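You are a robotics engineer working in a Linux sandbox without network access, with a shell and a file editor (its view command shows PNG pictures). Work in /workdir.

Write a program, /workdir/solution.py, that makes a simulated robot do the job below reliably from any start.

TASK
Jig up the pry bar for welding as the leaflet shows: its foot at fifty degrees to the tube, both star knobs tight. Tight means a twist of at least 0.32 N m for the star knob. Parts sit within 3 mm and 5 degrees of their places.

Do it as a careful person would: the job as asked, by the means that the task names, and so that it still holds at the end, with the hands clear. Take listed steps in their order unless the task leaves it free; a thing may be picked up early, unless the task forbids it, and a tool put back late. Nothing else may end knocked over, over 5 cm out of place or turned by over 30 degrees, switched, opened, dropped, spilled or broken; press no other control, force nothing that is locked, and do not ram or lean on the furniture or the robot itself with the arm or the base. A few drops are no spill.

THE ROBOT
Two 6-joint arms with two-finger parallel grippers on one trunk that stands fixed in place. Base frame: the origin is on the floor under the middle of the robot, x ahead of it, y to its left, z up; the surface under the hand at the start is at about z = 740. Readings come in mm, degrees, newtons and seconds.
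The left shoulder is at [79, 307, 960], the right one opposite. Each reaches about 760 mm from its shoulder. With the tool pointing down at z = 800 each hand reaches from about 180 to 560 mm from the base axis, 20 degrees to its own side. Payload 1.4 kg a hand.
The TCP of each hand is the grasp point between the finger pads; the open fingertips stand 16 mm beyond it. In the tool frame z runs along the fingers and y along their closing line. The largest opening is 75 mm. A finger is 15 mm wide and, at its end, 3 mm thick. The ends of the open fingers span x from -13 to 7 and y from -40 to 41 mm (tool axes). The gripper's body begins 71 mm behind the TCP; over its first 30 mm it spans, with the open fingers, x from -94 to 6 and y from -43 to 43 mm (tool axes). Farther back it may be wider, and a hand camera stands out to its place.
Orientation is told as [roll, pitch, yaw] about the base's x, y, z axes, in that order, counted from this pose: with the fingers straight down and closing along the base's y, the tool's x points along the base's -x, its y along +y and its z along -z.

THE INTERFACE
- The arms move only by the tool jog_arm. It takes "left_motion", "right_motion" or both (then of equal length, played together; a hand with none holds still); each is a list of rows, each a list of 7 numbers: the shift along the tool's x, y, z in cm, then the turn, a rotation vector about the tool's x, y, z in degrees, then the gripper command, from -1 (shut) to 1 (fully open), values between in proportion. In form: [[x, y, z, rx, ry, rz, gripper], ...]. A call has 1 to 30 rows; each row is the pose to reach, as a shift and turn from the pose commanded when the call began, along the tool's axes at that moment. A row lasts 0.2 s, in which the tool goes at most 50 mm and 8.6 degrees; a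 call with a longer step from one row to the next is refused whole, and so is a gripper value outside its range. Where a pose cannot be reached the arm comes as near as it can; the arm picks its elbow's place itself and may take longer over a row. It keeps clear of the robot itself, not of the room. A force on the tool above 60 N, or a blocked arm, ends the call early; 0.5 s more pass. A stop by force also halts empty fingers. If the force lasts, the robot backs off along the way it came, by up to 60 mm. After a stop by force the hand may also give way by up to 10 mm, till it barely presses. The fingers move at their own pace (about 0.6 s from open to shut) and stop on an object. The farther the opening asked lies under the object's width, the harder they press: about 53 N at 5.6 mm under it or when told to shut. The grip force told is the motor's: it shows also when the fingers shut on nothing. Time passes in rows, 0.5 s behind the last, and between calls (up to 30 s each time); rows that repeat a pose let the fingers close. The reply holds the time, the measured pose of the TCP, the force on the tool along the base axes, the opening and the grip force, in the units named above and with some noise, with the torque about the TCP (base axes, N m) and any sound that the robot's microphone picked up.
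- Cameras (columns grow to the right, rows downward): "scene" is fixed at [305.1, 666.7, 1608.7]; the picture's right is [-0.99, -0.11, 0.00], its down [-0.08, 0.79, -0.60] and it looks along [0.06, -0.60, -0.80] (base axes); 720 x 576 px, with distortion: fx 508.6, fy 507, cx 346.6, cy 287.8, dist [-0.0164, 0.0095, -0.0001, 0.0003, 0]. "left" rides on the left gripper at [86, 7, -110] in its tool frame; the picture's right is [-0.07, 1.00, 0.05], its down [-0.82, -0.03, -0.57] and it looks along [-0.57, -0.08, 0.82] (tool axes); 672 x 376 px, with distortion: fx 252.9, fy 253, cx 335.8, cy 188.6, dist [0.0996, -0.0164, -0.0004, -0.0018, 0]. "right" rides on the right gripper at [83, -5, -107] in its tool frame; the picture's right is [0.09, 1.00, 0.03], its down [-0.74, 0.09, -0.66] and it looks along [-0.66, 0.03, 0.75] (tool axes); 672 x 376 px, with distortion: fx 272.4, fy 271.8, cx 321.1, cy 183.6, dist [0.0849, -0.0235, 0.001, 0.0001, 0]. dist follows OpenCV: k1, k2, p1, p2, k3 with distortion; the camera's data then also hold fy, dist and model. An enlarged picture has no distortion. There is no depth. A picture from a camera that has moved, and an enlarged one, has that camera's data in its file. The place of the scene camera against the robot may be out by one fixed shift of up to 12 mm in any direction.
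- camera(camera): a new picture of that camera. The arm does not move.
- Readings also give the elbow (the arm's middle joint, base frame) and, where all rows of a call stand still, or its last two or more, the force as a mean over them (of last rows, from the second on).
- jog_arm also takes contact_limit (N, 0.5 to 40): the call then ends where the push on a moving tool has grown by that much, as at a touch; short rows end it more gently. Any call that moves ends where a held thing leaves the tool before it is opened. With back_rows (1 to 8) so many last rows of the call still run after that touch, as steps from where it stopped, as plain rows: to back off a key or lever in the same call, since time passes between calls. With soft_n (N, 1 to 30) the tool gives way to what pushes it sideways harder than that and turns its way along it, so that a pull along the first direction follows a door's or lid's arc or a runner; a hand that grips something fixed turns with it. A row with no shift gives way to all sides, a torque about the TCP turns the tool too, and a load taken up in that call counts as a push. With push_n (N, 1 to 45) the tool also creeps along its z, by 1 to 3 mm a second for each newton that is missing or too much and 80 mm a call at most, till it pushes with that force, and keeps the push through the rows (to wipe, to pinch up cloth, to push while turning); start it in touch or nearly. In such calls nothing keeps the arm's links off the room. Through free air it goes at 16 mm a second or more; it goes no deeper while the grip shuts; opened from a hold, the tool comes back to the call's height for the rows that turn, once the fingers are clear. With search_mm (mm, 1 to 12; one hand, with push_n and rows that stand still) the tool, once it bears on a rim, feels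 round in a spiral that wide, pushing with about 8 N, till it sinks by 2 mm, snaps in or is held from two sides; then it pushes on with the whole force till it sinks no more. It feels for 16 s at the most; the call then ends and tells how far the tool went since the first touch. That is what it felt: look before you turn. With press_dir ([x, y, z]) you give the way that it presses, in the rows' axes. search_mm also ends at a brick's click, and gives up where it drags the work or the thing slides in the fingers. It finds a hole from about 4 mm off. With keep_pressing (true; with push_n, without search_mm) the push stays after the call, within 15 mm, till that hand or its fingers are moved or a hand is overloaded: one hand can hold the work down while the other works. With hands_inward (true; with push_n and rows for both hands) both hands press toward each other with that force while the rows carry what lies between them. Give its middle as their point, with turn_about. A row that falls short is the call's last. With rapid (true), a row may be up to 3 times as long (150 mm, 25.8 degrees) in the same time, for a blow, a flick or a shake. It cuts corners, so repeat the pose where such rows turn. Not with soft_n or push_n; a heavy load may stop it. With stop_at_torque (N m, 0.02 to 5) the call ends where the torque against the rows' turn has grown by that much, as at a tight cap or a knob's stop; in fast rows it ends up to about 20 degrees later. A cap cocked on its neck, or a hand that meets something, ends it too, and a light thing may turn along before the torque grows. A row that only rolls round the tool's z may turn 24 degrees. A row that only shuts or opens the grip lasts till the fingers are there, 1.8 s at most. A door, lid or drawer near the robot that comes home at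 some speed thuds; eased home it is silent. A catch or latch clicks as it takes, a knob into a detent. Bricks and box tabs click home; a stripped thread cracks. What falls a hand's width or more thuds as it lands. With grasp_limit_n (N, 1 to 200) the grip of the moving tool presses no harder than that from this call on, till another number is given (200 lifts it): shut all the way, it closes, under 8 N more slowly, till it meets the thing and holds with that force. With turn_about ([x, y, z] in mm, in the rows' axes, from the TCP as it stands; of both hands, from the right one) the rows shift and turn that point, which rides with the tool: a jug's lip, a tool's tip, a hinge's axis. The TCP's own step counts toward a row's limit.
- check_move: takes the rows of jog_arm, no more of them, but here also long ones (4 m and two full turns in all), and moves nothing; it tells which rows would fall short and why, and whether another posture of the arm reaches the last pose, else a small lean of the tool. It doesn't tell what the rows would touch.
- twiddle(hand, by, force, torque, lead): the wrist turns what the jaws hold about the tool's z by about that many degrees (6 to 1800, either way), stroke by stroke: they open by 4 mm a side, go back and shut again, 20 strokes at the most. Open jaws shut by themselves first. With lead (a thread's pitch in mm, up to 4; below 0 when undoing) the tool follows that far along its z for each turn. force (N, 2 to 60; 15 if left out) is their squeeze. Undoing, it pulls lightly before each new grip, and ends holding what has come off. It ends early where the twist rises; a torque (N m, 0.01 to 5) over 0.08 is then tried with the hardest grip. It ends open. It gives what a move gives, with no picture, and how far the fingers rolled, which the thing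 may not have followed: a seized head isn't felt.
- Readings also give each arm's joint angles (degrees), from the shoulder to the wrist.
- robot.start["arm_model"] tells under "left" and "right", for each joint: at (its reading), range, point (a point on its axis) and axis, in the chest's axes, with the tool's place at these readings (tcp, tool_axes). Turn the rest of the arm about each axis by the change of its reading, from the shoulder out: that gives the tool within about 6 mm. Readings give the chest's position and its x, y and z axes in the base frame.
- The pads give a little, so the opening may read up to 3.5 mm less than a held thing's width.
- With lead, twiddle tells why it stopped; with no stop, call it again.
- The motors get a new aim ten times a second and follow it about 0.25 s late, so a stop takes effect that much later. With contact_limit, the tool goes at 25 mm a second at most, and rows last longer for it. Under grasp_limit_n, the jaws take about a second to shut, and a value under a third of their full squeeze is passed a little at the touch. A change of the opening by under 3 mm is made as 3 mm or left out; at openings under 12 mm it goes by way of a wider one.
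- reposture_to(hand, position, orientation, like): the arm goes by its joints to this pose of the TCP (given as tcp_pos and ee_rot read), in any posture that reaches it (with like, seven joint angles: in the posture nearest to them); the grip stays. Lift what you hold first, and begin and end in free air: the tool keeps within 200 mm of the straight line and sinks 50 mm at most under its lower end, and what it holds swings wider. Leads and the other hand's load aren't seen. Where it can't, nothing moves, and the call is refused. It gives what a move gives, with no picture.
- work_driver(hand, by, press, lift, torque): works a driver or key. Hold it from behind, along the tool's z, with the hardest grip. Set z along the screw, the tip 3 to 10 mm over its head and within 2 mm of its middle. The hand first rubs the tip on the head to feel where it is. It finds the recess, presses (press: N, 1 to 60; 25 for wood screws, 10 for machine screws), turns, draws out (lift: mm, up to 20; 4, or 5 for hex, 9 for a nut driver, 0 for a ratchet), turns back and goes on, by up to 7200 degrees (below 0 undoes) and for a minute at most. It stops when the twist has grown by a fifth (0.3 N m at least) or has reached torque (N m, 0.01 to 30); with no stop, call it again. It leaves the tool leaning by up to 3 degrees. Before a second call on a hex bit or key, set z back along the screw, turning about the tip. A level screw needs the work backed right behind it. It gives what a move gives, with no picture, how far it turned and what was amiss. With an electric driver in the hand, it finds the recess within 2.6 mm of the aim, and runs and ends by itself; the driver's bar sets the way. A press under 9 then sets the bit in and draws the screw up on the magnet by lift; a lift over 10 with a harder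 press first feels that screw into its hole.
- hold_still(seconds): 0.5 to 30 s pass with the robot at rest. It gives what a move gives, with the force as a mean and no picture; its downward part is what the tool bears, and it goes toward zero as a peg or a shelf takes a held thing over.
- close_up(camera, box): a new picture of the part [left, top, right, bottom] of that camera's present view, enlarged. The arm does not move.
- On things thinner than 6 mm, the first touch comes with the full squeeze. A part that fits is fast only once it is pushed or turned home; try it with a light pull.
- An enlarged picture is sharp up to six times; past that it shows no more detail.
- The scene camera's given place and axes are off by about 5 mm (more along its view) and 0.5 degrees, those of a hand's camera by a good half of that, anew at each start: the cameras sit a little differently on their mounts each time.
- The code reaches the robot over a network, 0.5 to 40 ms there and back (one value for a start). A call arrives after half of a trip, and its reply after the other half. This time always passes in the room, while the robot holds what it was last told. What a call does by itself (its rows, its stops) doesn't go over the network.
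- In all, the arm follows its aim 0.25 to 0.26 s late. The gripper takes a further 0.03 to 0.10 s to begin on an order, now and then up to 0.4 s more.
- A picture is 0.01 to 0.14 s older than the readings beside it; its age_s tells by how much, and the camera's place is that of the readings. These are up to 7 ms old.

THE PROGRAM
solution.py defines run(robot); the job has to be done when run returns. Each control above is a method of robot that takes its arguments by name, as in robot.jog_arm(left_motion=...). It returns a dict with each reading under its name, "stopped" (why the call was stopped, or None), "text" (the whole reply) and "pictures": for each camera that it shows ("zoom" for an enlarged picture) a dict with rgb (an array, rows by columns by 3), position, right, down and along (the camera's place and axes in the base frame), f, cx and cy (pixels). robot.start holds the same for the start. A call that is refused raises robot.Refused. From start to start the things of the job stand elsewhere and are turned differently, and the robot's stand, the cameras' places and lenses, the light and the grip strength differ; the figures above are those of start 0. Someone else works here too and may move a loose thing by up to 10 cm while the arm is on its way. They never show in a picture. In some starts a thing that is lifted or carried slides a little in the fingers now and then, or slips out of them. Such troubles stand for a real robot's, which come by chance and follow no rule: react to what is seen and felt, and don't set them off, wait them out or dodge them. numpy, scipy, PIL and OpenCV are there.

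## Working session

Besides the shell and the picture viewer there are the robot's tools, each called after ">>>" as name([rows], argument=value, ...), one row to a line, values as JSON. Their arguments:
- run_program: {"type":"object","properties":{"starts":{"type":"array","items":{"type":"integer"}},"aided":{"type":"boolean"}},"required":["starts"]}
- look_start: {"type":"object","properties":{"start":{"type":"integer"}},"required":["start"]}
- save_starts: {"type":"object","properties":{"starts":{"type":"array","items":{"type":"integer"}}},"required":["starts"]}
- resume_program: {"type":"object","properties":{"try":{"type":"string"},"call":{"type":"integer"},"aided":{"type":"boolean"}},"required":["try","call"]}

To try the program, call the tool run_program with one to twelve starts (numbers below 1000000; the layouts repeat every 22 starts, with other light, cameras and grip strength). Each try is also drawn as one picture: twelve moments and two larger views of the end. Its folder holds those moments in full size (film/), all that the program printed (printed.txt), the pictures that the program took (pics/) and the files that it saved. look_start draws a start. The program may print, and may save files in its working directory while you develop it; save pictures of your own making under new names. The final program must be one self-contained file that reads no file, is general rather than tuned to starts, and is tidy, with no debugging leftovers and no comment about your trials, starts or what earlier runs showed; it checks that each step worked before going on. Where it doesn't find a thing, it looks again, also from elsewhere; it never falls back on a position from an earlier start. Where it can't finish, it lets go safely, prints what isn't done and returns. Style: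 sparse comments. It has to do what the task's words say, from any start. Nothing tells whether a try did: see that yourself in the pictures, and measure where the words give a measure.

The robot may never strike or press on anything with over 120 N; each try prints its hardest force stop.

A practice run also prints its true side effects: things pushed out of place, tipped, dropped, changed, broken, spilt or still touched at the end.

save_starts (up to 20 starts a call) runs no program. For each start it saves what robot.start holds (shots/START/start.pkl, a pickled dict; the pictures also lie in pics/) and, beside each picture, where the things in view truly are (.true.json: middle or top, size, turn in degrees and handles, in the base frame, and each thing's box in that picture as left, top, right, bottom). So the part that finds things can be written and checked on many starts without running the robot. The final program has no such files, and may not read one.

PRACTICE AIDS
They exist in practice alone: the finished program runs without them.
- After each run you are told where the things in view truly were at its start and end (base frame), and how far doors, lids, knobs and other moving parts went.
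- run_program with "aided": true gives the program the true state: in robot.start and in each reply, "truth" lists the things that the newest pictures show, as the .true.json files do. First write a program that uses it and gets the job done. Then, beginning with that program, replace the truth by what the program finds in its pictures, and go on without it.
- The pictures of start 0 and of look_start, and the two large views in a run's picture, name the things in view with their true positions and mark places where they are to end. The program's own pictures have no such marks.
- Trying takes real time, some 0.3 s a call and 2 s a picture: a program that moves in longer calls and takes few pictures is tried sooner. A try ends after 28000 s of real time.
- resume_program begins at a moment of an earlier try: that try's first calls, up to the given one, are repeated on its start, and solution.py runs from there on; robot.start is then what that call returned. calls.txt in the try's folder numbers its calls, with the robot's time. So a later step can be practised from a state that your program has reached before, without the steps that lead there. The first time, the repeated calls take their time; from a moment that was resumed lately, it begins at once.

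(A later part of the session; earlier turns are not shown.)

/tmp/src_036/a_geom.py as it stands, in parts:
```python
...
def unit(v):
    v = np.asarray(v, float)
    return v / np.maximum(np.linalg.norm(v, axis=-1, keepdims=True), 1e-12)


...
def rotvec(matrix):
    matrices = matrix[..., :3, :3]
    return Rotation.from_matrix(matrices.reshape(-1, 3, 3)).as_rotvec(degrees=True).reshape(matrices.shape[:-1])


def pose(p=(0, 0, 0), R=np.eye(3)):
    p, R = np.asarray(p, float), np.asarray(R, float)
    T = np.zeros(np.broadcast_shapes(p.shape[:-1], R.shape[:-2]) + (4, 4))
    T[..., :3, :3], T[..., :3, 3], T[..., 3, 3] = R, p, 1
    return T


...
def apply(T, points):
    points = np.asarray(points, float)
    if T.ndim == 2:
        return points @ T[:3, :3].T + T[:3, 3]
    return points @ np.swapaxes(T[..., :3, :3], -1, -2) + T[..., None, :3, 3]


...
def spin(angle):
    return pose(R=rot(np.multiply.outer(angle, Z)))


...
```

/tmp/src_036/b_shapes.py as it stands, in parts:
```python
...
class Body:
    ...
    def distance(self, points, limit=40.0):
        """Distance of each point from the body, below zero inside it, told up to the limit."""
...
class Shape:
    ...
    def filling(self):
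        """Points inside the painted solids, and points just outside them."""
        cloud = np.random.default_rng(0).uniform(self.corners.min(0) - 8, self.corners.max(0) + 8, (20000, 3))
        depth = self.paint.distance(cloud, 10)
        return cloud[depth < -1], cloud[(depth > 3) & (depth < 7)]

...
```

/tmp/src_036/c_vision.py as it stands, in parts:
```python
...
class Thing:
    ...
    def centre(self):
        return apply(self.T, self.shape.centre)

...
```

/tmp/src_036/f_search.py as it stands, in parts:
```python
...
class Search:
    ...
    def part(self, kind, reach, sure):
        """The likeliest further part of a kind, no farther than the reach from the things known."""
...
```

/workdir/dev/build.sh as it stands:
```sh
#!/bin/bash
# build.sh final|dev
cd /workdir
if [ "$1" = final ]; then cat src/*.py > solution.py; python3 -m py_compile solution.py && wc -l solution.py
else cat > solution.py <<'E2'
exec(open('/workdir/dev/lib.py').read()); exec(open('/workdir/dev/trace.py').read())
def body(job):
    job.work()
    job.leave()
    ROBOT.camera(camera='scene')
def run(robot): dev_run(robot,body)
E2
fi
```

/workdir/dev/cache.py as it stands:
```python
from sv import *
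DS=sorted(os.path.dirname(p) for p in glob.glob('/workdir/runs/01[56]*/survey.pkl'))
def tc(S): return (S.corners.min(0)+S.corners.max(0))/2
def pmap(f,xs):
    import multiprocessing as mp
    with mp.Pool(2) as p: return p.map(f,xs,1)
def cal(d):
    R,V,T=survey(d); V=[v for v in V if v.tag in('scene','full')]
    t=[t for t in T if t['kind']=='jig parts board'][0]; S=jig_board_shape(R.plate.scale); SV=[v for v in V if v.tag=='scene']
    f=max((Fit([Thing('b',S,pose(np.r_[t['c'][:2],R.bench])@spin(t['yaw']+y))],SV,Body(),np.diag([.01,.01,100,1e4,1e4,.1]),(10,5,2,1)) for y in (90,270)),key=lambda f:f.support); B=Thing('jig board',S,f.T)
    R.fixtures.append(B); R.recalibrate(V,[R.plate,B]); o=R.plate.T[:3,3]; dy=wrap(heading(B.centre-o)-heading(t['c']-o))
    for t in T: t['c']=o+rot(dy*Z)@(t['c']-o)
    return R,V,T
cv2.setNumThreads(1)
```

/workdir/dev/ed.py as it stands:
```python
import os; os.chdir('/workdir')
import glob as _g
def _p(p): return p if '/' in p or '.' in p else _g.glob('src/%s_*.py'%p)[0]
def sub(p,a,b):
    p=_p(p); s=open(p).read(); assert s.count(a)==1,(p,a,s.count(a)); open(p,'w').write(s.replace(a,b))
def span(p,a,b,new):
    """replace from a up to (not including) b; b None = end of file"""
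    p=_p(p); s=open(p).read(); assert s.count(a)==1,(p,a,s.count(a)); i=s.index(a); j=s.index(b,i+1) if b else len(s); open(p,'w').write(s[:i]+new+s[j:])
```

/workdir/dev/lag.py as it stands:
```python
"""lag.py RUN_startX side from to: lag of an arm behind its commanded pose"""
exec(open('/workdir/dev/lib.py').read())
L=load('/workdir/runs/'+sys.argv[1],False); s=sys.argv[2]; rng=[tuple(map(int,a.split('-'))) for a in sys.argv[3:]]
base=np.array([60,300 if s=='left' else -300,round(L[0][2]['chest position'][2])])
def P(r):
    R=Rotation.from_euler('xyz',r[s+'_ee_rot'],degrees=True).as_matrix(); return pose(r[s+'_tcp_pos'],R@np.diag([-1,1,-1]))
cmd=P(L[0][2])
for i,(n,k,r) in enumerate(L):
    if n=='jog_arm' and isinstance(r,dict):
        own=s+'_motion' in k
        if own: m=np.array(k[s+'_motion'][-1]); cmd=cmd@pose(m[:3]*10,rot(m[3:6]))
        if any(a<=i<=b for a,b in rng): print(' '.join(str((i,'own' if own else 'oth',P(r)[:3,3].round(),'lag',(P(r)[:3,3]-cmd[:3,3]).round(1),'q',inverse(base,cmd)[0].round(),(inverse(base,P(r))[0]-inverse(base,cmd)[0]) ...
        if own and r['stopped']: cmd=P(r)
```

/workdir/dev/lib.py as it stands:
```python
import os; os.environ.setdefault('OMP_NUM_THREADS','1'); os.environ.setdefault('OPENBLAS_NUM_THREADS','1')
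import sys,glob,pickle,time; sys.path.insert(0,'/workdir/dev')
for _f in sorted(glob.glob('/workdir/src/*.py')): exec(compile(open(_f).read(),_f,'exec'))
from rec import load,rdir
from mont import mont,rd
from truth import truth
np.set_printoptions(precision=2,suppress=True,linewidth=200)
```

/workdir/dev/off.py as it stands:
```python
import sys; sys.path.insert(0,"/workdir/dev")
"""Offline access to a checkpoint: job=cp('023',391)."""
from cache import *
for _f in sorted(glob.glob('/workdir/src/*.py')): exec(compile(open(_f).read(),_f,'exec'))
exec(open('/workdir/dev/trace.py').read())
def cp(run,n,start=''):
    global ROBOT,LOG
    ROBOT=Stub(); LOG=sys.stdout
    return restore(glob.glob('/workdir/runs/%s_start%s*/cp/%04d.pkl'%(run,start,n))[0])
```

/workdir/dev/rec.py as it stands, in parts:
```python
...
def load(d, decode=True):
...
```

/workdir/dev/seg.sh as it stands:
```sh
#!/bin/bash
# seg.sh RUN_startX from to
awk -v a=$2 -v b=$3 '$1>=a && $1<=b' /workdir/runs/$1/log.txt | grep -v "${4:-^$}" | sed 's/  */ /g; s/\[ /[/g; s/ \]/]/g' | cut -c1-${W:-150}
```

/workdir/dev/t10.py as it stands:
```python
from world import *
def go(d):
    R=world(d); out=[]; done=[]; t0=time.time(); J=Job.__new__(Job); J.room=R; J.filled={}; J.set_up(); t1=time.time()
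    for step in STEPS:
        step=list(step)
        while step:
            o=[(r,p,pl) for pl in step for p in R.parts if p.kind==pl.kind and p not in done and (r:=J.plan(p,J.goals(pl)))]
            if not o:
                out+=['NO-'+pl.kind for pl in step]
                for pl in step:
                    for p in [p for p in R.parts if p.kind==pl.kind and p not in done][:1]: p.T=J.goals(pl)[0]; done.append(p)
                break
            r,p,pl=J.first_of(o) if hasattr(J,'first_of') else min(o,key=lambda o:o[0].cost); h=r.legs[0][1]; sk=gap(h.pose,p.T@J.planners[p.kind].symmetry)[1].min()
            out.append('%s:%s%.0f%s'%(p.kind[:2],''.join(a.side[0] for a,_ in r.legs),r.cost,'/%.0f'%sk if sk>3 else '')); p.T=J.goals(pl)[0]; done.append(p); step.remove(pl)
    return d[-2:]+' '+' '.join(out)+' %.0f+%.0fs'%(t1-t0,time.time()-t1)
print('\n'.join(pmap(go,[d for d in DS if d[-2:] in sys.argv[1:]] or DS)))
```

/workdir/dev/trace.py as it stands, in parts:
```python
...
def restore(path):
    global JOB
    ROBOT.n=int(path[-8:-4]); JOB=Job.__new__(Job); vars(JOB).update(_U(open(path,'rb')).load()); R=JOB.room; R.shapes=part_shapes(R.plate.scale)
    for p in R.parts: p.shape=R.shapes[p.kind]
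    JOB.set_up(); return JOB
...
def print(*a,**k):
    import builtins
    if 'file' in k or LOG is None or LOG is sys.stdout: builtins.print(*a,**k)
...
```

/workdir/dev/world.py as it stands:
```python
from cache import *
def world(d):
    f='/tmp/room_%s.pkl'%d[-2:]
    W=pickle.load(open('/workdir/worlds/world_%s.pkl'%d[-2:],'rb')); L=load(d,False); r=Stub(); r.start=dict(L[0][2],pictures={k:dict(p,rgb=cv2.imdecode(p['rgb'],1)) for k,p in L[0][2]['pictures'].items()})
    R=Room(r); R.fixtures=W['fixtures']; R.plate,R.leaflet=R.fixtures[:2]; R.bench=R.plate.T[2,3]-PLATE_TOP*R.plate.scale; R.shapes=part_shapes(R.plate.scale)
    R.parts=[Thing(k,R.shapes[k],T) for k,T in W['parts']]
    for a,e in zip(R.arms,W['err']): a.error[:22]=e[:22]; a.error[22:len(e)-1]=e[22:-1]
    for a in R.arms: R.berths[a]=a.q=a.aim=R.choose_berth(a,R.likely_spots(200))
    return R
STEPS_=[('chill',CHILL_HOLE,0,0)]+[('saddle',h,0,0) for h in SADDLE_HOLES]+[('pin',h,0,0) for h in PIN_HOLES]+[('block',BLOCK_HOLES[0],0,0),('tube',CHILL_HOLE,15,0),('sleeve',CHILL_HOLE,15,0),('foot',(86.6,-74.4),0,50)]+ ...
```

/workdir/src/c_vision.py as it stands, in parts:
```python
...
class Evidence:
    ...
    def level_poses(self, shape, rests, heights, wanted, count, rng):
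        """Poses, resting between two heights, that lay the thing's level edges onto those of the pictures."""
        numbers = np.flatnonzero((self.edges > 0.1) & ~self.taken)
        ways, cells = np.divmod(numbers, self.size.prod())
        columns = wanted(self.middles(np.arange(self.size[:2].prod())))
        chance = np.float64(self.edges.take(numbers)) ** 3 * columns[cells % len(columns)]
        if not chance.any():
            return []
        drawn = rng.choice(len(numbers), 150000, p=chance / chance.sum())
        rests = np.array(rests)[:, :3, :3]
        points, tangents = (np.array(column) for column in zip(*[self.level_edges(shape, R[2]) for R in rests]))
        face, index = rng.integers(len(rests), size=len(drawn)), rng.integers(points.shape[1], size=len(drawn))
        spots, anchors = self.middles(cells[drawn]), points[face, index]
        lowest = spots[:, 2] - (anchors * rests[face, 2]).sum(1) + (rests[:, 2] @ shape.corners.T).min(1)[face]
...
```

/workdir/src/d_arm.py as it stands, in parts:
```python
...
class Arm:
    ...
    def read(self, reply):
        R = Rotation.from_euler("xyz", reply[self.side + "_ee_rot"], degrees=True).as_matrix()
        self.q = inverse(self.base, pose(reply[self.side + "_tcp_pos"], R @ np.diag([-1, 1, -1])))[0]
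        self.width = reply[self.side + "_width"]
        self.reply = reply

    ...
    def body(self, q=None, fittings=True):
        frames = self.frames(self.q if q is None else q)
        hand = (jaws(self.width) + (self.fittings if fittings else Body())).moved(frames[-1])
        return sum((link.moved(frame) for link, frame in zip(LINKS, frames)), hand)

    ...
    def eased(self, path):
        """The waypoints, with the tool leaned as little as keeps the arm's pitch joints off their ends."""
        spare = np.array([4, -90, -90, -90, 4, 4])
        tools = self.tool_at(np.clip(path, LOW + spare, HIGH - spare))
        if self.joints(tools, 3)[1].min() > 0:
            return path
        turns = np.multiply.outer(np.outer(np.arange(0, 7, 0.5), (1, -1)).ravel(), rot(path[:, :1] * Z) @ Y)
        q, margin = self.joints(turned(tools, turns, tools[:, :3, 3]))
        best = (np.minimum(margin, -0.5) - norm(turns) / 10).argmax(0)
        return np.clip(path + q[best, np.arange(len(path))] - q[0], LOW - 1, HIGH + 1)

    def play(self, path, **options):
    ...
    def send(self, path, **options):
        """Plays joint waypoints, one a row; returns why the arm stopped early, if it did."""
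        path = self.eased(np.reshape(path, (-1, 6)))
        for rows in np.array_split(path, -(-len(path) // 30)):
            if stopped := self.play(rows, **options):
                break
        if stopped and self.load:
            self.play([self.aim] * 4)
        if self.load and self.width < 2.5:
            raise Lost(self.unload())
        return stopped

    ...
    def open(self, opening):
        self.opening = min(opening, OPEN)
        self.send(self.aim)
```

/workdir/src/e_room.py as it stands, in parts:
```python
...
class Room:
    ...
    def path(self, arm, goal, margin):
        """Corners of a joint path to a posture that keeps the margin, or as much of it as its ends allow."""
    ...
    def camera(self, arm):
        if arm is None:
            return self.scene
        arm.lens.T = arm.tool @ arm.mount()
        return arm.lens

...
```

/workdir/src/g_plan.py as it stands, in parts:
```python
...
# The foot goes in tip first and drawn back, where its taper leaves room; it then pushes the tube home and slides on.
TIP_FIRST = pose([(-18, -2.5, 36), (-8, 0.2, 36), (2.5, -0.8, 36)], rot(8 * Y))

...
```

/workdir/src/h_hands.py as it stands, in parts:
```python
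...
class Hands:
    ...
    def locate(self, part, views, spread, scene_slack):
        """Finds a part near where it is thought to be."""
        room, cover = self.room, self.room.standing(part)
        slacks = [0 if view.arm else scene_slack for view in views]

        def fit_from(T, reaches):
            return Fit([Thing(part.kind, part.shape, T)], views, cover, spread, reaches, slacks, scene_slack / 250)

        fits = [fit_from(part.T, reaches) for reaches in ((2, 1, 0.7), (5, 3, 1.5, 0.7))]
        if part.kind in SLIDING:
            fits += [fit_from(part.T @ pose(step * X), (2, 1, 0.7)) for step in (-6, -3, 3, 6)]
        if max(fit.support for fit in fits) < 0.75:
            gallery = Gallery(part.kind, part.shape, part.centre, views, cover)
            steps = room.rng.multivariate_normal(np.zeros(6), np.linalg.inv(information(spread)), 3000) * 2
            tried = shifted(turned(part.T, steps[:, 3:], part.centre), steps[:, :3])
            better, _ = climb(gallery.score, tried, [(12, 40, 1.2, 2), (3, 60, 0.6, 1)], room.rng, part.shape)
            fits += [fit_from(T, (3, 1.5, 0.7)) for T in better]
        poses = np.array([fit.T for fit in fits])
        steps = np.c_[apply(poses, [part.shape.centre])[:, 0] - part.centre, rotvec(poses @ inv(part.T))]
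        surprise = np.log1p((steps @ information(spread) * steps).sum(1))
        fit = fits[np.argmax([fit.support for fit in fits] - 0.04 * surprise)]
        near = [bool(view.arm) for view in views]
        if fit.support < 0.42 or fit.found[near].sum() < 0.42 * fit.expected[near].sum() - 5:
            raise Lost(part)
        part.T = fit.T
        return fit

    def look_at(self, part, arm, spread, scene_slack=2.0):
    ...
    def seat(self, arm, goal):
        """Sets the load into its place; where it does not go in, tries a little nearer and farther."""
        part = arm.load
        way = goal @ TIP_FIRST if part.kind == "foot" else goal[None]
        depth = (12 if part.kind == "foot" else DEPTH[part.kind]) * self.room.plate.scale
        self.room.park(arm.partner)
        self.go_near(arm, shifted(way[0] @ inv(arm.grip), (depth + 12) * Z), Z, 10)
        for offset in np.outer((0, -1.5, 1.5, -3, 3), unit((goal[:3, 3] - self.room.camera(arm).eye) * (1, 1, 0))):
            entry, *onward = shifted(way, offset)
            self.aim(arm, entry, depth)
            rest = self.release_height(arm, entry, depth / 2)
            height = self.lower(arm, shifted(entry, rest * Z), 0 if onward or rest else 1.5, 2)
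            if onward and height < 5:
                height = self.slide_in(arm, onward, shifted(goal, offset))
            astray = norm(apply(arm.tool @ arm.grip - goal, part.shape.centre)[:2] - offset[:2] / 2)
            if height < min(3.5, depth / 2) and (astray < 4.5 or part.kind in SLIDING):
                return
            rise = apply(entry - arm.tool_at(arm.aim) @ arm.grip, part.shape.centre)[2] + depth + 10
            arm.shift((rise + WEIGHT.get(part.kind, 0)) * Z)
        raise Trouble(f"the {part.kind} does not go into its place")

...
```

```bash
cd /workdir && cat dev/score.py; python3 - <<'E'
import sys; sys.path.insert(0,'/workdir/dev')
from rec import load
L=load('/workdir/runs/039_start99',False); last={}
for i,(n,k,r) in enumerate(L):
    if isinstance(r,dict):
        for t in r.get('truth',[]):
            if (t['name']=='stop pin' and t['centre'][1]<-130 and t['centre'][0]>500 and i>380) or (t['name'] in('jig plate','handle tube') and i>1060):
                s=(t['centre'],t['yaw'],t['tilt'])
                if last.get(t['name'])!=s: print(i,t['name'][-4:],*map(int,s[0]),int(s[1]),int(s[2]),end=' | ')
                last[t['name']]=s
E
```

```text
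"""score.py RUNNO... : true end state against the places (aided runs); or: score.py - < 'truly, at the end' lines"""
exec(open('/workdir/dev/lib.py').read())
import re,glob
from rec import load
NAMES={'stop pin':'pin','tube saddle':'saddle','clamp strap':'strap','copper chill block':'chill','angle block':'block','handle tube':'tube','steel sleeve':'sleeve','forged bar foot':'foot','star knob':'knob','jig plate':'plate'}
S=part_shapes(1.0); P=Plate(np.eye(4),1.0)
NOM=[(p.kind,apply(P.at(p.spot,KNOB_SEAT if p.kind=='knob' else p.height,p.yaw),(S[p.kind].corners.min(0)+S[p.kind].corners.max(0))/2),p.yaw) for st in STEPS for p in st]
def score(tag,T):
    pl=[t for t in T if t[0]=='plate'][0]; T=[t for t in T if t[0] not in(None,'plate')]; M=rot(pl[2]*Z); o=pl[1]-16*Z
    for _ in range(2):
        N=[min((n for n in NOM if n[0]==t[0]),key=lambda n:norm(o+M@n[1]-t[1])) for t in T]
        k=[i for i,t in enumerate(T) if t[0] in('pin','saddle','chill','knob') and norm(o+M@N[i][1]-t[1])<15]
        if len(k)<4: return print(tag,'incomplete')
        a=np.array([N[i][1] for i in k]); b=np.array([T[i][1] for i in k]); za,zb=((x-x.mean(0))@(1,1j,0) for x in (a,b)); c=(zb*za.conj()).sum()/(abs(za)**2).sum()
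        yaw=np.degrees(np.angle(c)); M=abs(c)*rot(yaw*Z); o=b.mean(0)-M@a.mean(0)
    D=[(t[0],(t[1]-o-M@n[1])@rot((yaw+n[2])*Z),wrap(t[2]-yaw-n[2]),t[3]) for t,n in zip(T,N)]
    print(tag,len(T),'max %.1f'%max(norm(d[1]) for d in D),'tilt %d'%max(min(d[3],180-d[3]) for d in D),*['%s %s/%d'%(d[0][:2],','.join('%.1f'%v for v in d[1]),round(d[2])*(d[0]!='sleeve')) for d in D if d[0] in('tube','foot','sleeve')],'st',*['%.1f/%d'%(norm(d[1]),round(d[2])) for d in D if d[0]=='strap'],'kz',*['%.1f'%d[1][2] for d in D if d[0]=='knob'])
if sys.argv[1]=='-':
    for l in sys.stdin:
        w=l.split(); v=w[1:]; score(w[0],[(v[i],np.array(v[i+1:i+4],float),float(v[i+4]),0) for i in range(0,len(v),5)])
else:
    for d in sorted(sum((glob.glob('/workdir/runs/%s*'%a) for a in sys.argv[1:]),[])):
        if not open(d+'/log.txt').read().strip().endswith('14 2'): continue
        r=[x[2] for x in load(d,False) if isinstance(x[2],dict) and len(x[2].get('truth',[]))>12][-1]
        score(d[-11:].replace('start',''),[(NAMES.get(t['name']),np.array(t['centre'],float),t.get('yaw',0),t.get('tilt',0)) for t in r['truth']])
381  pin 527 -140 776 59 0 | 486  pin 528 -140 775 59 0 | 488  pin 528 -140 776 59 0 | 569  pin 527 -140 776 59 0 | 573  pin 528 -140 776 59 0 | 584  pin 527 -140 776 59 0 | 585  pin 528 -140 776 59 0 | 1051  pin 528 -141 776 60 1 | 1053  pin 528 -141 776 60 0 | 1061 late 466 38 781 94 0 | 1061 tube 516 19 790 94 0 | 1065 tube 515 17 791 94 1 | 1066 tube 515 17 790 94 1 | 1067  pin 528 -141 776 60 1 | 1067 tube 515 16 790 94 1 | 1068 tube 515 16 790 94 0 | 1072 tube 515 17 791 95 0 | 1073 tube 515 17 790 95 0 | 1074  pin 527 -141 776 60 0 | 1076 tube 515 17 791 95 0 | 1077 tube 515 17 790 95 0 | 1085 tube 515 18 790 95 0 | 1086 tube 515 18 791 95 0 | 1087 tube 515 18 790 95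 0 | 1473  pin 528 -141 776 60 0 | 1477  pin 528 -141 775 60 0 | 1478  pin 528 -141 776 60 0 | 1489  pin 528 -141 775 60 0 | 1491  pin 528 -141 776 60 0 | 1506  pin 528 -141 775 60 0 | 1507  pin 528 -141 776 60 0 | 1510  pin 528 -141 775 60 0 | 1511  pin 528 -141 776 60 0 | 1519  pin 528 -141 775 60 0 | 1520  pin 528 -141 776 60 0 | 1543  pin 528 -141 775 60 0 | 1544  pin 528 -141 776 60 0 | 1547  pin 528 -141 775 60 0 | 1548  pin 528 -141 776 60 0 | 1551  pin 528 -141 775 60 0 | 1552  pin 528 -141 776 60 0 | 1554  pin 528 -141 775 60 0 | 1556  pin 528 -141 776 60 0 | 1559  pin 528 -141 775 60 0 | 1560  pin 528 -141 776 60 0 | 1563  pin 528 -141 775 60 0 | 1564  pin 528 -141 776 60 0 | 1567 late 467 38 782 94 1 | 1567  pin 528 -141 775 60 1 | 1567 tube 515 18 790 95 1 | 1568 late 466 38 781 94 0 | 1568  pin 528 -141 776 60 0 | 1568 tube 515 18 790 95 0 | 1571 late 466 38 782 94 1 | 1571  pin 528 -141 775 60 1 | 1571 tube 515 18 790 95 1 | 1572 late 466 38 781 94 0 | 1572  pin 528 -141 776 60 0 | 1572 tube 515 18 790 95 0 | 1574 tube 515 19 790 95 0 | 1575  pin 528 -141 775 60 0 | 1575 tube 515 18 790 95 0 | 1576  pin 528 -141 776 60 0 | 1579  pin 528 -141 775 60 0 | 1580  pin 528 -141 776 60 0 | 1580 tube 515 19 790 95 0 | 1583  pin 528 -141 775 60 0 | 1583 tube 515 18 790 95 0 | 1584  pin 528 -141 776 60 0 | 1584 tube 515 19 790 95 0 | 1587  pin 528 -141 775 60 0 | 1587 tube 515 18 790 95 0 | 1588  pin 528 -141 776 60 0 | 1588 tube 515 19 790 95 0 | 1591  pin 528 -141 775 60 0 | 1591 tube 515 18 790 95 1 | 1592  pin 528 -141 776 60 0 | 1592 tube 515 19 790 95 0 | 1595  pin 528 -141 775 60 0 | 1595 tube 515 18 790 95 0 | 1596  pin 528 -141 776 60 0 | 1596 tube 515 19 790 95 0 | 1599  pin 528 -141 775 60 0 | 1599 tube 515 18 790 95 1 | 1600  pin 528 -141 776 60 0 | 1600 tube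 515 19 790 95 0 | 1604  pin 527 -141 776 60 0 | 1605  pin 527 -141 775 60 0 | 1606  pin 527 -141 776 60 0 | 
```

```bash
cd /workdir && python3 - <<'E'
exec(open('/workdir/dev/ed.py').read())
sub('g','pose([(-18, -2.5, 36),','pose([(-28, -3.8, 38),')
sub('h','''        for offset in np.outer((0, -1.5, 1.5, -3, 3), unit((goal[:3, 3] - self.room.camera(arm).eye) * (1, 1, 0))):
''','''        doubtful = goal[:3, 1] if part.kind == "foot" else unit((goal[:3, 3] - self.room.camera(arm).eye) * (1, 1, 0))
        for offset in np.outer((0, -1.5, 1.5, -3, 3), doubtful):
''')
E
dev/seg.sh 039_start82 0 125 ' jig | see ' | cut -c1-250 | head -12; dev/seg.sh 039_start82 405 500 ' jig ' | cut -c1-250 | head -12; echo; dev/seg.sh 039_start80 478 545 ' jig ' | cut -c1-170 | head -30; python3 dev/lag.py 039_start80 left 490-501 | grep own | cut -c1-150
```

```text
 94 155 STOCK boards 1 missing []
 94 155 tie scale 1.002 yaw -0.4 [-1. 6. 0.]
 95 155 pick saddle left cost 1.2 lean 15 [314. -173. 766.] [-0. 22. 20.] [0. -0.3 -1.]
 99 194 see saddle l 0.73 [0.8 0.7] d [0.6 0.8 0.4] [0. -0.2 0.] sc 1.9 L E[-0.4 1.2 -0.8] t0/0
 102 196 see saddle l 0.68 [0.8 0.6] d [-0.3 -2.1 0.3] [-0. 0. 0.1] sc 3.0 L E[1. -0.4 -1.] t0/0
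 106 200 grasped 27.7 of 28.0 [-2.8 0.5 -1.3]
 109 201 see saddle l 0.68 [0.7 0.7] d [1. 0.4 -0.5] [0.4 1.1 -0.5] sc 2.8 L E[0.2 1.5 0.3] t2/1
 109 201 seat saddle left lean 15
 111 207 jig l 0.92 897 [0.3 -0.1 -0.6] [0.1 -0.1 0.2]
 113 207 see saddle l 0.69 [0.7 0.7] d [0.4 0. -0.4] [-0.1 -0.1 -0.2] sc 0.2 S E[-0.3 -0. 0.4] t1/0
 115 208 jig l 0.91 855 [-0. -1.2 0.2] [-0. -0. -0.2]
 117 208 see saddle l 0.71 [0.7 0.7] d [-0.1 0. 0.1] [-0.1 -0. 0.] sc 0.6 S E[-0.5 0.6 0.4] t0/0
 406 491 see block r 0.75 [0.8 0.7] d [-0.2 -0.1 0.2] [-0.6 0.4 0.1] sc 0.6 S E[0. 0.2 0.4] t0/0
 406 491 misfit block 0.5 mm 0.2 deg [0.5 0. -0.1] E[0. 0.2 0.4] t0/0
 430 530 LOOKED [504. 94. 721.] 145 missing ['tube']
 430 530 TROUBLE no tube can be brought to its place
 481 649 LOOKED [689. 349. 766.] 40 missing []
 481 649 STOCK boards 2 missing []
 481 649 TROUBLE no tube is to be seen
 482 649 pick tube left cost 2.2 lean 30 [616. 500. 773.] [-34. -0. 14.] [-0.5 0. -0.9]
 486 659 see tube l 0.82 [0.9 0.8] d [0.3 -1.2 -1.8] [2.1 0.2 -1.2] sc 13.7 L E[0.1 0.6 -0.3] t3/0
 489 661 see tube l 0.83 [0.9 0.8] d [-0.7 -1. 0.4] [-2.8 -0.2 1.7] sc 3.1 L E[1.1 1.3 -0.2] t1/0
 492 664 grasped 39.7 of 39.6 [0.1 0.2 -1.7]
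 496 666 see tube l 0.80 [0.7 0.9] d [-0.6 -0.1 0.5] [-0.6 0. 0.5] sc 2.4 L E[0.4 2.3 2.] t1/1

 484 535 see tube l 0.78 [0.8 0.8] d [0.3 1.2 -0.1] [-0.1 0. 0.9] sc 1.1 S E[-0.5 -0.4 0.9] t0/0
 489 537 see tube l 0.81 [0.8 0.8] d [0.1 -0.3 -0.3] [-0.4 0. 0.1] sc 1.6 S E[-0.4 -0.1 1.1] t1/0
 489 537 misfit tube 0.6 mm 0.9 deg [-0.2 -0.5 0.2] E[-0.4 -0.1 1.1] t1/0
 490 537 pick sleeve left cost 2.0 lean 0 [585. 358. 767.] [-0. -0. 36.] [0. 0. -1.]
 494 546 see sleeve l 0.69 [0.7 0.7] d [2.3 -2.5 -3.1] [-0.6 -0.4 6.4] sc 2.1 L E[-2.1 -0.7 1.] t0/0
 498 548 see sleeve l 0.74 [0.8 0.8] d [-0.9 1.2 0.6] [0.4 0.5 0.4] sc 2.7 L E[-1. 0.2 0.4] t1/0
 500 550 > l left hand out of reach, approached as far as the arm can: row 1 (row 1: joint 6 at its end (1 is at the should
 501 550 TROUBLE the left arm was stopped: out of reach
 502 550 pick sleeve left cost 2.9 lean 29 [584. 360. 770.] [6. -0. 38.] [-0.5 0. -0.9]
 507 560 see sleeve l 0.79 [0.8 0.] d [1.4 -0.1 -3.1] [0.2 0.6 0.] sc 0.0 L E[-1.3 0.1 3.8] t0/0
 510 562 see sleeve l 0.63 [0.7 0.] d [-0. 0.7 3.4] [0. -0.2 0.] sc 0.0 L E[0.4 0.8 0.9] t0/0
 514 566 grasped 17.6 of 19.1 [-1.8 3.4 2.1]
 517 567 see sleeve l 0.68 [0.7 0.] d [-1.4 0.1 2.] [-1.8 0.5 -1.] sc 0.0 L E[-1.9 1. -1.3] t2/2
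 517 567 seat sleeve left lean 29
 521 572 see sleeve l 0.69 [0.7 0.] d [-0.6 0.3 0.7] [-0.7 -0. -0.4] sc 0.0 S E[-0.7 -0.2 -4.] t1/1
 525 573 see sleeve l 0.67 [0.7 0.] d [-0. -0. 0.1] [0.1 0.2 0.1] sc 0.0 S E[-0.6 0.4 -4.4] t0/1
 531 577 aimed [0.3 -0.5 23.4] [-0. -0.1 -0.2] E[-0.2 0.5 -4.] t0/1
 539 584 lowered 20.4/2.1 15.1/0.3 12.9/1.6 8.8/1.0 5.3/1.0 1.4/0.6 -2.7/0.1 -2.6/1.0 [-0.3 0.3 -2.6] [-1.2, 0.9, 0.3]
 544 587 see sleeve l 0.73 [0.8 0.] d [-0.1 0.4 0.2] [0.5 -0.6 0.4] sc 0.0 S E[-0.3 0.1 -2.3] t1/0
 544 587 MISFIT sleeve 2.8 mm 0.7 deg [0.4 -0.2 -2.8] E[-0.3 0.1 -2.3] t1/0
491 own [470. 28. 832.] lag [-0.1 0. -1.8] q [ -34. 59. 48. 78. -15. -112.] [-0. 0.4 -0.3 0.1 -0.1 0.3] [-3.5 2.2 -0.4] 43.8
492 own [594. 344. 812.] lag [ 0.3 -0.3 0.5] q [ 0. 72. 29. 80. -1. 112.] [-0.1 -0.4 0.8 -0.5 -0.1 -0.2] [-8.2 -0.1 1.2] 43.8
495 own [591. 347. 802.] lag [-1.2 0.3 -3. ] q [ 1. 69. 36. 76. -1. 116.] [ 0. 0.3 0.1 -0.1 -0.1 -0.3] [9.0 -0.5 -0.4] 43.8
496 own [590. 347. 798.] lag [-1.7 -2.1 -2.5] q [ 1. 68. 40. 73. -0. 119.] [-0.4 0.2 0.2 -0.2 -0.4 -1.6] [9.0 -0.3 -0.9] 43.8
499 own [591. 346. 789.] lag [-0.3 -1.7 0.7] q [ 1. 69. 42. 71. -1. 118.] [-0.2 -0.2 0.3 -0.2 0.1 -1. ] [-3.3 0.3 2.7] 43.8
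500 own [591. 346. 790.] lag [-1.1 -3.3 8.6] q [ 1. 69. 42. 70. -1. 120.] [-0.4 -0.9 -0.3 0.8 0.2 -2.8] [-0.3 -0.4 1.3] 43.8
```

```bash
cd /workdir && cat src/f_search.py
```

```text
# ------------------------------------------------------------ finding things

MERIT, SUPPORT = operator.attrgetter("merit"), operator.attrgetter("support")


def best_views(views, centre, radius, cover, count=6):
    """The pictures that show a place best, each from another side."""
    spots = centre + at_height(np.vstack([circle(radius, 6), circle(radius / 2, 6)]))
    ranked, chosen = [], []
    for view in views:
        inside, ray = view.inside(view.project(spots), 6), view.eye - centre
        if inside.any():
            seen = inside & ~(cover + view.robot_body).hides(spots + 25 * unit(ray), view.eye)
            ranked.append((seen.mean() * min(view.f / norm(ray), 1.6) * min(unit(ray)[2] / 0.6, 1) ** 2, view, inside))
    for quality, view, inside in sorted(ranked, key=lambda row: -row[0]):
        shown = np.any([inside & False] + [other for earlier, other in chosen if norm(earlier.eye - view.eye) < 3], 0)
        if quality > 0.2 and (inside & ~shown).mean() > 0.2:
            chosen.append((view, inside))
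    return [view for view, _ in chosen[:count]]


def plausible(shape, floor, known, centre):
    """A penalty for poses that sink into something or hang in the air."""
    near = known.between(centre, centre + Z, shape.radius + 60)
    probes = shape.skin[distinct(shape.skin, 30, shape.radius / 2.5)]

    def penalty(poses):
        points = apply(poses, probes)
        lowest = np.minimum(points[..., 2] - floor, near.distance(points, 20)).min(1)
        return 0.02 * np.maximum(-lowest - 3, 0) + 0.005 * np.clip(lowest - 5, 0, 15)

    return penalty


def resting_poses(room, shape, spot, leeway, count):
    """Random poses near a spot, most of them lying flat on whatever is there."""
    rng = room.rng
    rests, tilts = (np.array(column) for column in zip(*shape.rests))
    R = rests[rng.choice(len(rests), count, p=tilts / tilts.sum()), :3, :3]
    R[::4], R[1::4] = rot(rng.normal(0, 300, (len(R[::4]), 3))), np.eye(3)
    R[::3] = rot(rng.normal(0, 10, (len(R[::3]), 3))) @ R[::3]
    R = rot(rng.uniform(0, 360, (count, 1)) * Z) @ R
    poses = pose(spot + rng.normal(0, leeway, (count, 3)) - R @ shape.centre, R)
    lowest = (poses[:, 2, :3] @ shape.corners.T).min(1) + poses[:, 2, 3]
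    poses[1::2, 2, 3] += room.top_at(spot) - lowest[1::2]
    return poses


def match(room, kind, shape, poses, views, known):
    """The best fit of a thing that can be reached from some rough poses; its merit tells how sure it is."""
    centres = apply(poses, [shape.centre])[:, 0]
    spot, turn = centres.mean(0), min(300 / shape.radius, 10)
    leeway = 15 + np.percentile(norm(centres - spot), 90)
    gallery = Gallery(kind, shape, spot, best_views(views, spot, shape.radius, known), known, leeway)
    penalty = plausible(shape, room.bench, known, spot)
    stages = [(70, 25, 3.5, 1.3 * turn), (35, 30, 2.5, turn), (16, 40, 1.6, 0.7 * turn), (8, 50, 1, 0.4 * turn),
              (3, 60, 0.6, 0.25 * turn)]
    poses, scores = climb(lambda tried: gallery.score(tried) - penalty(tried), poses, stages, room.rng, shape)
    things = [Thing(kind, shape, T) for T in poses]
    for thing, score in zip(things, scores):
        if score > max(0.12, 0.85 * scores[0]):
            near = best_views(views, thing.centre, shape.radius, known)
            fit = Fit([thing], near, known, slack=1.0)
            thing.T = fit.T
            sunk = (known.distance(apply(fit.T, shape.filling[0][:100])) < -2).mean()
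            support = fit.found.sum() / (fit.expected.sum() + 0.6 * shape.aspects[3].mean())
            thing.merit = support + 0.4 * min(score, 0.5) - 2 * sunk - max(0.3 - thing.paint_share(near, known), 0)
    return max(things, key=MERIT)


KIT = {"block": 1, "strap": 2, "saddle": 2, "pin": 3, "tube": 1, "knob": 2, "chill": 1, "foot": 1, "sleeve": 1}


class Search:
    """Looks for things in some pictures of a part of the bench."""

    def __init__(self, room, views, area=AREA):
        self.room, self.views = room, views
        low, high = at_height(area[0], room.bench - 4), at_height(area[1], room.bench + 104)
        self.evidence = Evidence(views, low, high, room.leaflet.body)
        for thing in room.things(room.leaflet):
            self.evidence.explain(thing)

    def within(self, reach, height=-9.0):
        """A test for spots that lie over or near the things known so far."""
        known, bench = self.room.standing(self.room.leaflet), self.room.bench

        def test(spots):
            near = known.distance(at_height(spots[:, :2], bench + 10), reach + 1) < reach
            return near & (np.minimum(known.distance(spots, 15), spots[:, 2] - bench) > height) if height > 0 else near

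        return test

    def proposals(self, kind, shape, reach):
        """Sets of rough poses: at blobs of the thing's colour, at dark holes, and along level edges."""
        room, evidence, wanted = self.room, self.evidence, self.within(reach)
        if kind in COLOURS:
            for spot in evidence.blobs(COLOURS[kind], shape.radius, wanted, 10):
                yield resting_poses(room, shape, spot, 3 + shape.radius / 7, int(4 * shape.radius ** 2))
        if shape.mouths:
            for spot in evidence.blobs(hollow, 14, self.within(reach, 10), 20):
                R = rot(room.rng.normal(0, 6, (2000, 3))) @ rot(room.rng.uniform(0, 360, (2000, 1)) * Z)
                yield pose(spot + room.rng.normal(0, (1.5, 1.5, 4), (2000, 3)) - R @ shape.mouths[1], R)
        rests = [T for T, tilt in shape.rests if tilt > 12] + [np.eye(4)]
        flips = turned(np.eye(4), np.array([0 * X, 180 * X, 180 * Y, 180 * Z]), shape.centre)
        for T in evidence.level_poses(shape, rests, room.bench + np.r_[-4, 45], wanted, 12, room.rng):
            yield T @ flips
        if kind not in COLOURS:
            for spot in evidence.blobs(dusky, min(shape.radius, 50), self.within(reach, 10), 8):
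                yield resting_poses(room, shape, spot, 3 + shape.radius / 7, 15000)

    def part(self, kind, reach, sure):
        """The likeliest further part of a kind, no farther than the reach from the things known."""
        room, shape = self.room, self.room.shapes[kind]
        best, known = Thing(kind, shape, room.plate.T), room.standing()
        for poses in self.proposals(kind, shape, reach):
            thing = match(room, kind, shape, poses, self.views, known)
            if 0.45 < thing.merit < 0.85:
                again = match(room, kind, shape, resting_poses(room, shape, thing.centre, 7, 6000), self.views, known)
                thing = max(thing, again, key=MERIT)
            best = max(best, thing, key=MERIT)
            if best.merit > sure:
                break
        return best

    def board(self, shapes, sure):
        """Finds a board, of one of these shapes, that lies flat on the bench."""
        room, known = self.room, self.room.standing()
        for _ in range(3):
            found = []
            for shape in shapes:
                heights = room.bench + np.r_[-6, 6]
                seeds = self.evidence.level_poses(shape, [np.eye(4)], heights, self.within(400), 4, room.rng)
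                for T, turn in itertools.product(seeds, (0, 180)):
                    board = Thing("board", shape, pose(at_height(T[:2, 3], room.bench)) @ spin(heading(T[:3, 0]) + turn))
                    views = best_views(self.views, board.centre, 120, known)
                    fit = Fit([board], views, known, FLAT, (10, 5, 2), [3.0 * bool(view.arm) for view in views])
                    board.T, board.merit = fit.T, fit.found.sum() / (fit.expected.sum() + 1000)
                    found += [board] * int(board.merit > sure)
            if found:
                return self.accept(max(found, key=MERIT), room.fixtures)
        return None

    def accept(self, thing, among):
        among.append(thing)
        self.evidence.explain(thing)
        return thing

    def parts(self, sure):
        """Adds the missing parts that it is sure of; returns the best guesses for the others."""
        guesses = []
        for reach in (150, 400):
            guesses = []
            for kind in missing_kinds(self.room):
                if not any(guess.kind == kind for guess in guesses):
                    thing = self.part(kind, reach, sure)
                    self.accept(thing, self.room.parts) if thing.merit > sure else guesses.append(thing)
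        return guesses


def missing_kinds(room):
    return [kind for kind, count in KIT.items() for _ in range(count - sum(part.kind == kind for part in room.parts))]
```

```bash
cd /workdir/dev && cat > t20.py <<'E'
exec(open('/workdir/dev/off.py').read())
job=cp('039',94,'82'); room=job.room
print(room.bench, room.plate.T[:3,3].round())
for p in room.parts: print(p.kind,p.centre.round(),round(p.merit,2), p.T[:3,0].round(2) if p.kind=='tube' else '', p.T[:3,2].round(2) if p.kind=='tube' else '',end=' | ')
print()
lo=[]
for d in sorted(glob.glob('/workdir/runs/03[789]_*')):
    c=sorted(glob.glob(d+'/cp/*.pkl'))
    if not c: continue
    r=restore(c[0]).room
    lo.append((round(min(p.body.low[:,2].min()-r.bench for p in r.parts),1),round(min(p.merit for p in r.parts),2),len(r.fixtures)-2))
print(sorted(lo))
E
python3 t20.py | sed 's/np.float64//g'
```

```text
740.0157698053146 [534.  90. 766.]
block [ 492. -315.  770.] 0.92   | strap [ 469. -188.  780.] 0.81   | strap [ 533. -202.  780.] 0.82   | saddle [ 399. -202.  772.] 0.79   | saddle [ 314. -173.  766.] 0.81   | pin [ 298. -248.  770.] 0.81   | pin [ 285. -315.  769.] 0.84   | pin [ 350. -119.  769.] 0.81   | tube [504.  94. 721.] 0.79 [-0.23 -0.97  0.01] [-0.26  0.07  0.96] | knob [689. 348. 765.] 0.73   | knob [615. 380. 765.] 0.78   | chill [ 417. -125.  764.] 0.86   | foot [485. 405. 774.] 0.91   | sleeve [658. 439. 766.] 0.8   | 
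[((-34.6), (0.73), 1), ((-2.5), (0.76), 2), ((-2.1), (0.71), 2), ((-2.1), (0.74), 2), ((-1.9), (0.76), 2), ((-1.9), (0.81), 2), ((-1.8), (0.73), 2), ((-1.8), (0.76), 2), ((-1.7), (0.76), 1), ((-1.5), (0.72), 2), ((-1.5), (0.78), 2), ((-1.4), (0.71), 1), ((-1.4), (0.77), 2), ((-1.2), (0.71), 1), ((-1.1), (0.7), 2), ((-1.0), (0.7), 2), ((-1.0), (0.73), 2), ((-0.9), (0.72), 2), ((-0.9), (0.73), 2), ((-0.8), (0.69), 2), ((-0.8), (0.74), 2), ((-0.7), (0.72), 2), ((-0.7), (0.73), 2), ((-0.7), (0.77), 2), ((-0.7), (0.81), 2), ((-0.6), (0.75), 2), ((-0.5), (0.7), 2), ((-0.3), (0.73), 2), ((-0.2), (0.71), 2), ((-0.2), (0.71), 2), ((-0.2), (0.72), 2), ((-0.2), (0.77), 2), ((-0.2), (0.78), 2), ((-0.1), (0.75), 2), ((0.0), (0.7), 2)]
```

```bash
cd /workdir && python3 - <<'E'
exec(open('/workdir/dev/ed.py').read())
sub('f','''            sunk = (known.distance(apply(fit.T, shape.filling[0][:100])) < -2).mean()
''','''            inner = apply(fit.T, shape.filling[0][:100])
            sunk = ((known.distance(inner) < -2) | (inner[:, 2] < room.bench - 6)).mean()
''')
sub('d','''        return np.clip(path + q[best, np.arange(len(path))] - q[0], LOW - 1, HIGH + 1)
''','''        return path + q[best, np.arange(len(path))] - q[0]
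''')
sub('d','path = self.eased(np.reshape(path, (-1, 6)))','path = np.clip(self.eased(np.reshape(path, (-1, 6))), LOW - 1, HIGH + 1)')
sub('h','''        part.T = fit.T
        return fit
''','''        unseen_turn = rotvec(inv(part.T) @ fit.T)[2] * (part.kind in ("pin", "chill", "sleeve"))
        part.T = fit.T @ spin(-unseen_turn)
        return fit
''')
E
sed -n '/^def restore/,/^def /p' dev/trace.py | cut -c1-200; cd dev; python3 t10.py 2>&1 | grep -o "^[0-9]* \|fo:[a-z0-9/]*\|NO-[a-z]*" | tr '\n' ' '; cd ..; rm -f resume.txt; dev/build.sh dev; rm -rf runs/03[89]*/pics
```

```text
def restore(path):
    global JOB
    ROBOT.n=int(path[-8:-4]); JOB=Job.__new__(Job); vars(JOB).update(_U(open(path,'rb')).load()); R=JOB.room; R.shapes=part_shapes(R.plate.scale)
    for p in R.parts: p.shape=R.shapes[p.kind]
    JOB.set_up(); return JOB
def trace(robot):
44  fo:l12 46  fo:l8 47  fo:l8 48  fo:l12 49  fo:l9 50  fo:l8 51  fo:lrl20 52  fo:l12 53  fo:l10 55  fo:l9 54  fo:r15 56  fo:l8 57  fo:lrl18 NO-knob 58  fo:lrlr21 59  fo:l12 60  fo:l13 61  fo:lrl17 62  fo:l10 NO-knob 64  fo:l11 65  fo:l8 NO-knob 67  fo:lr17/12 
```

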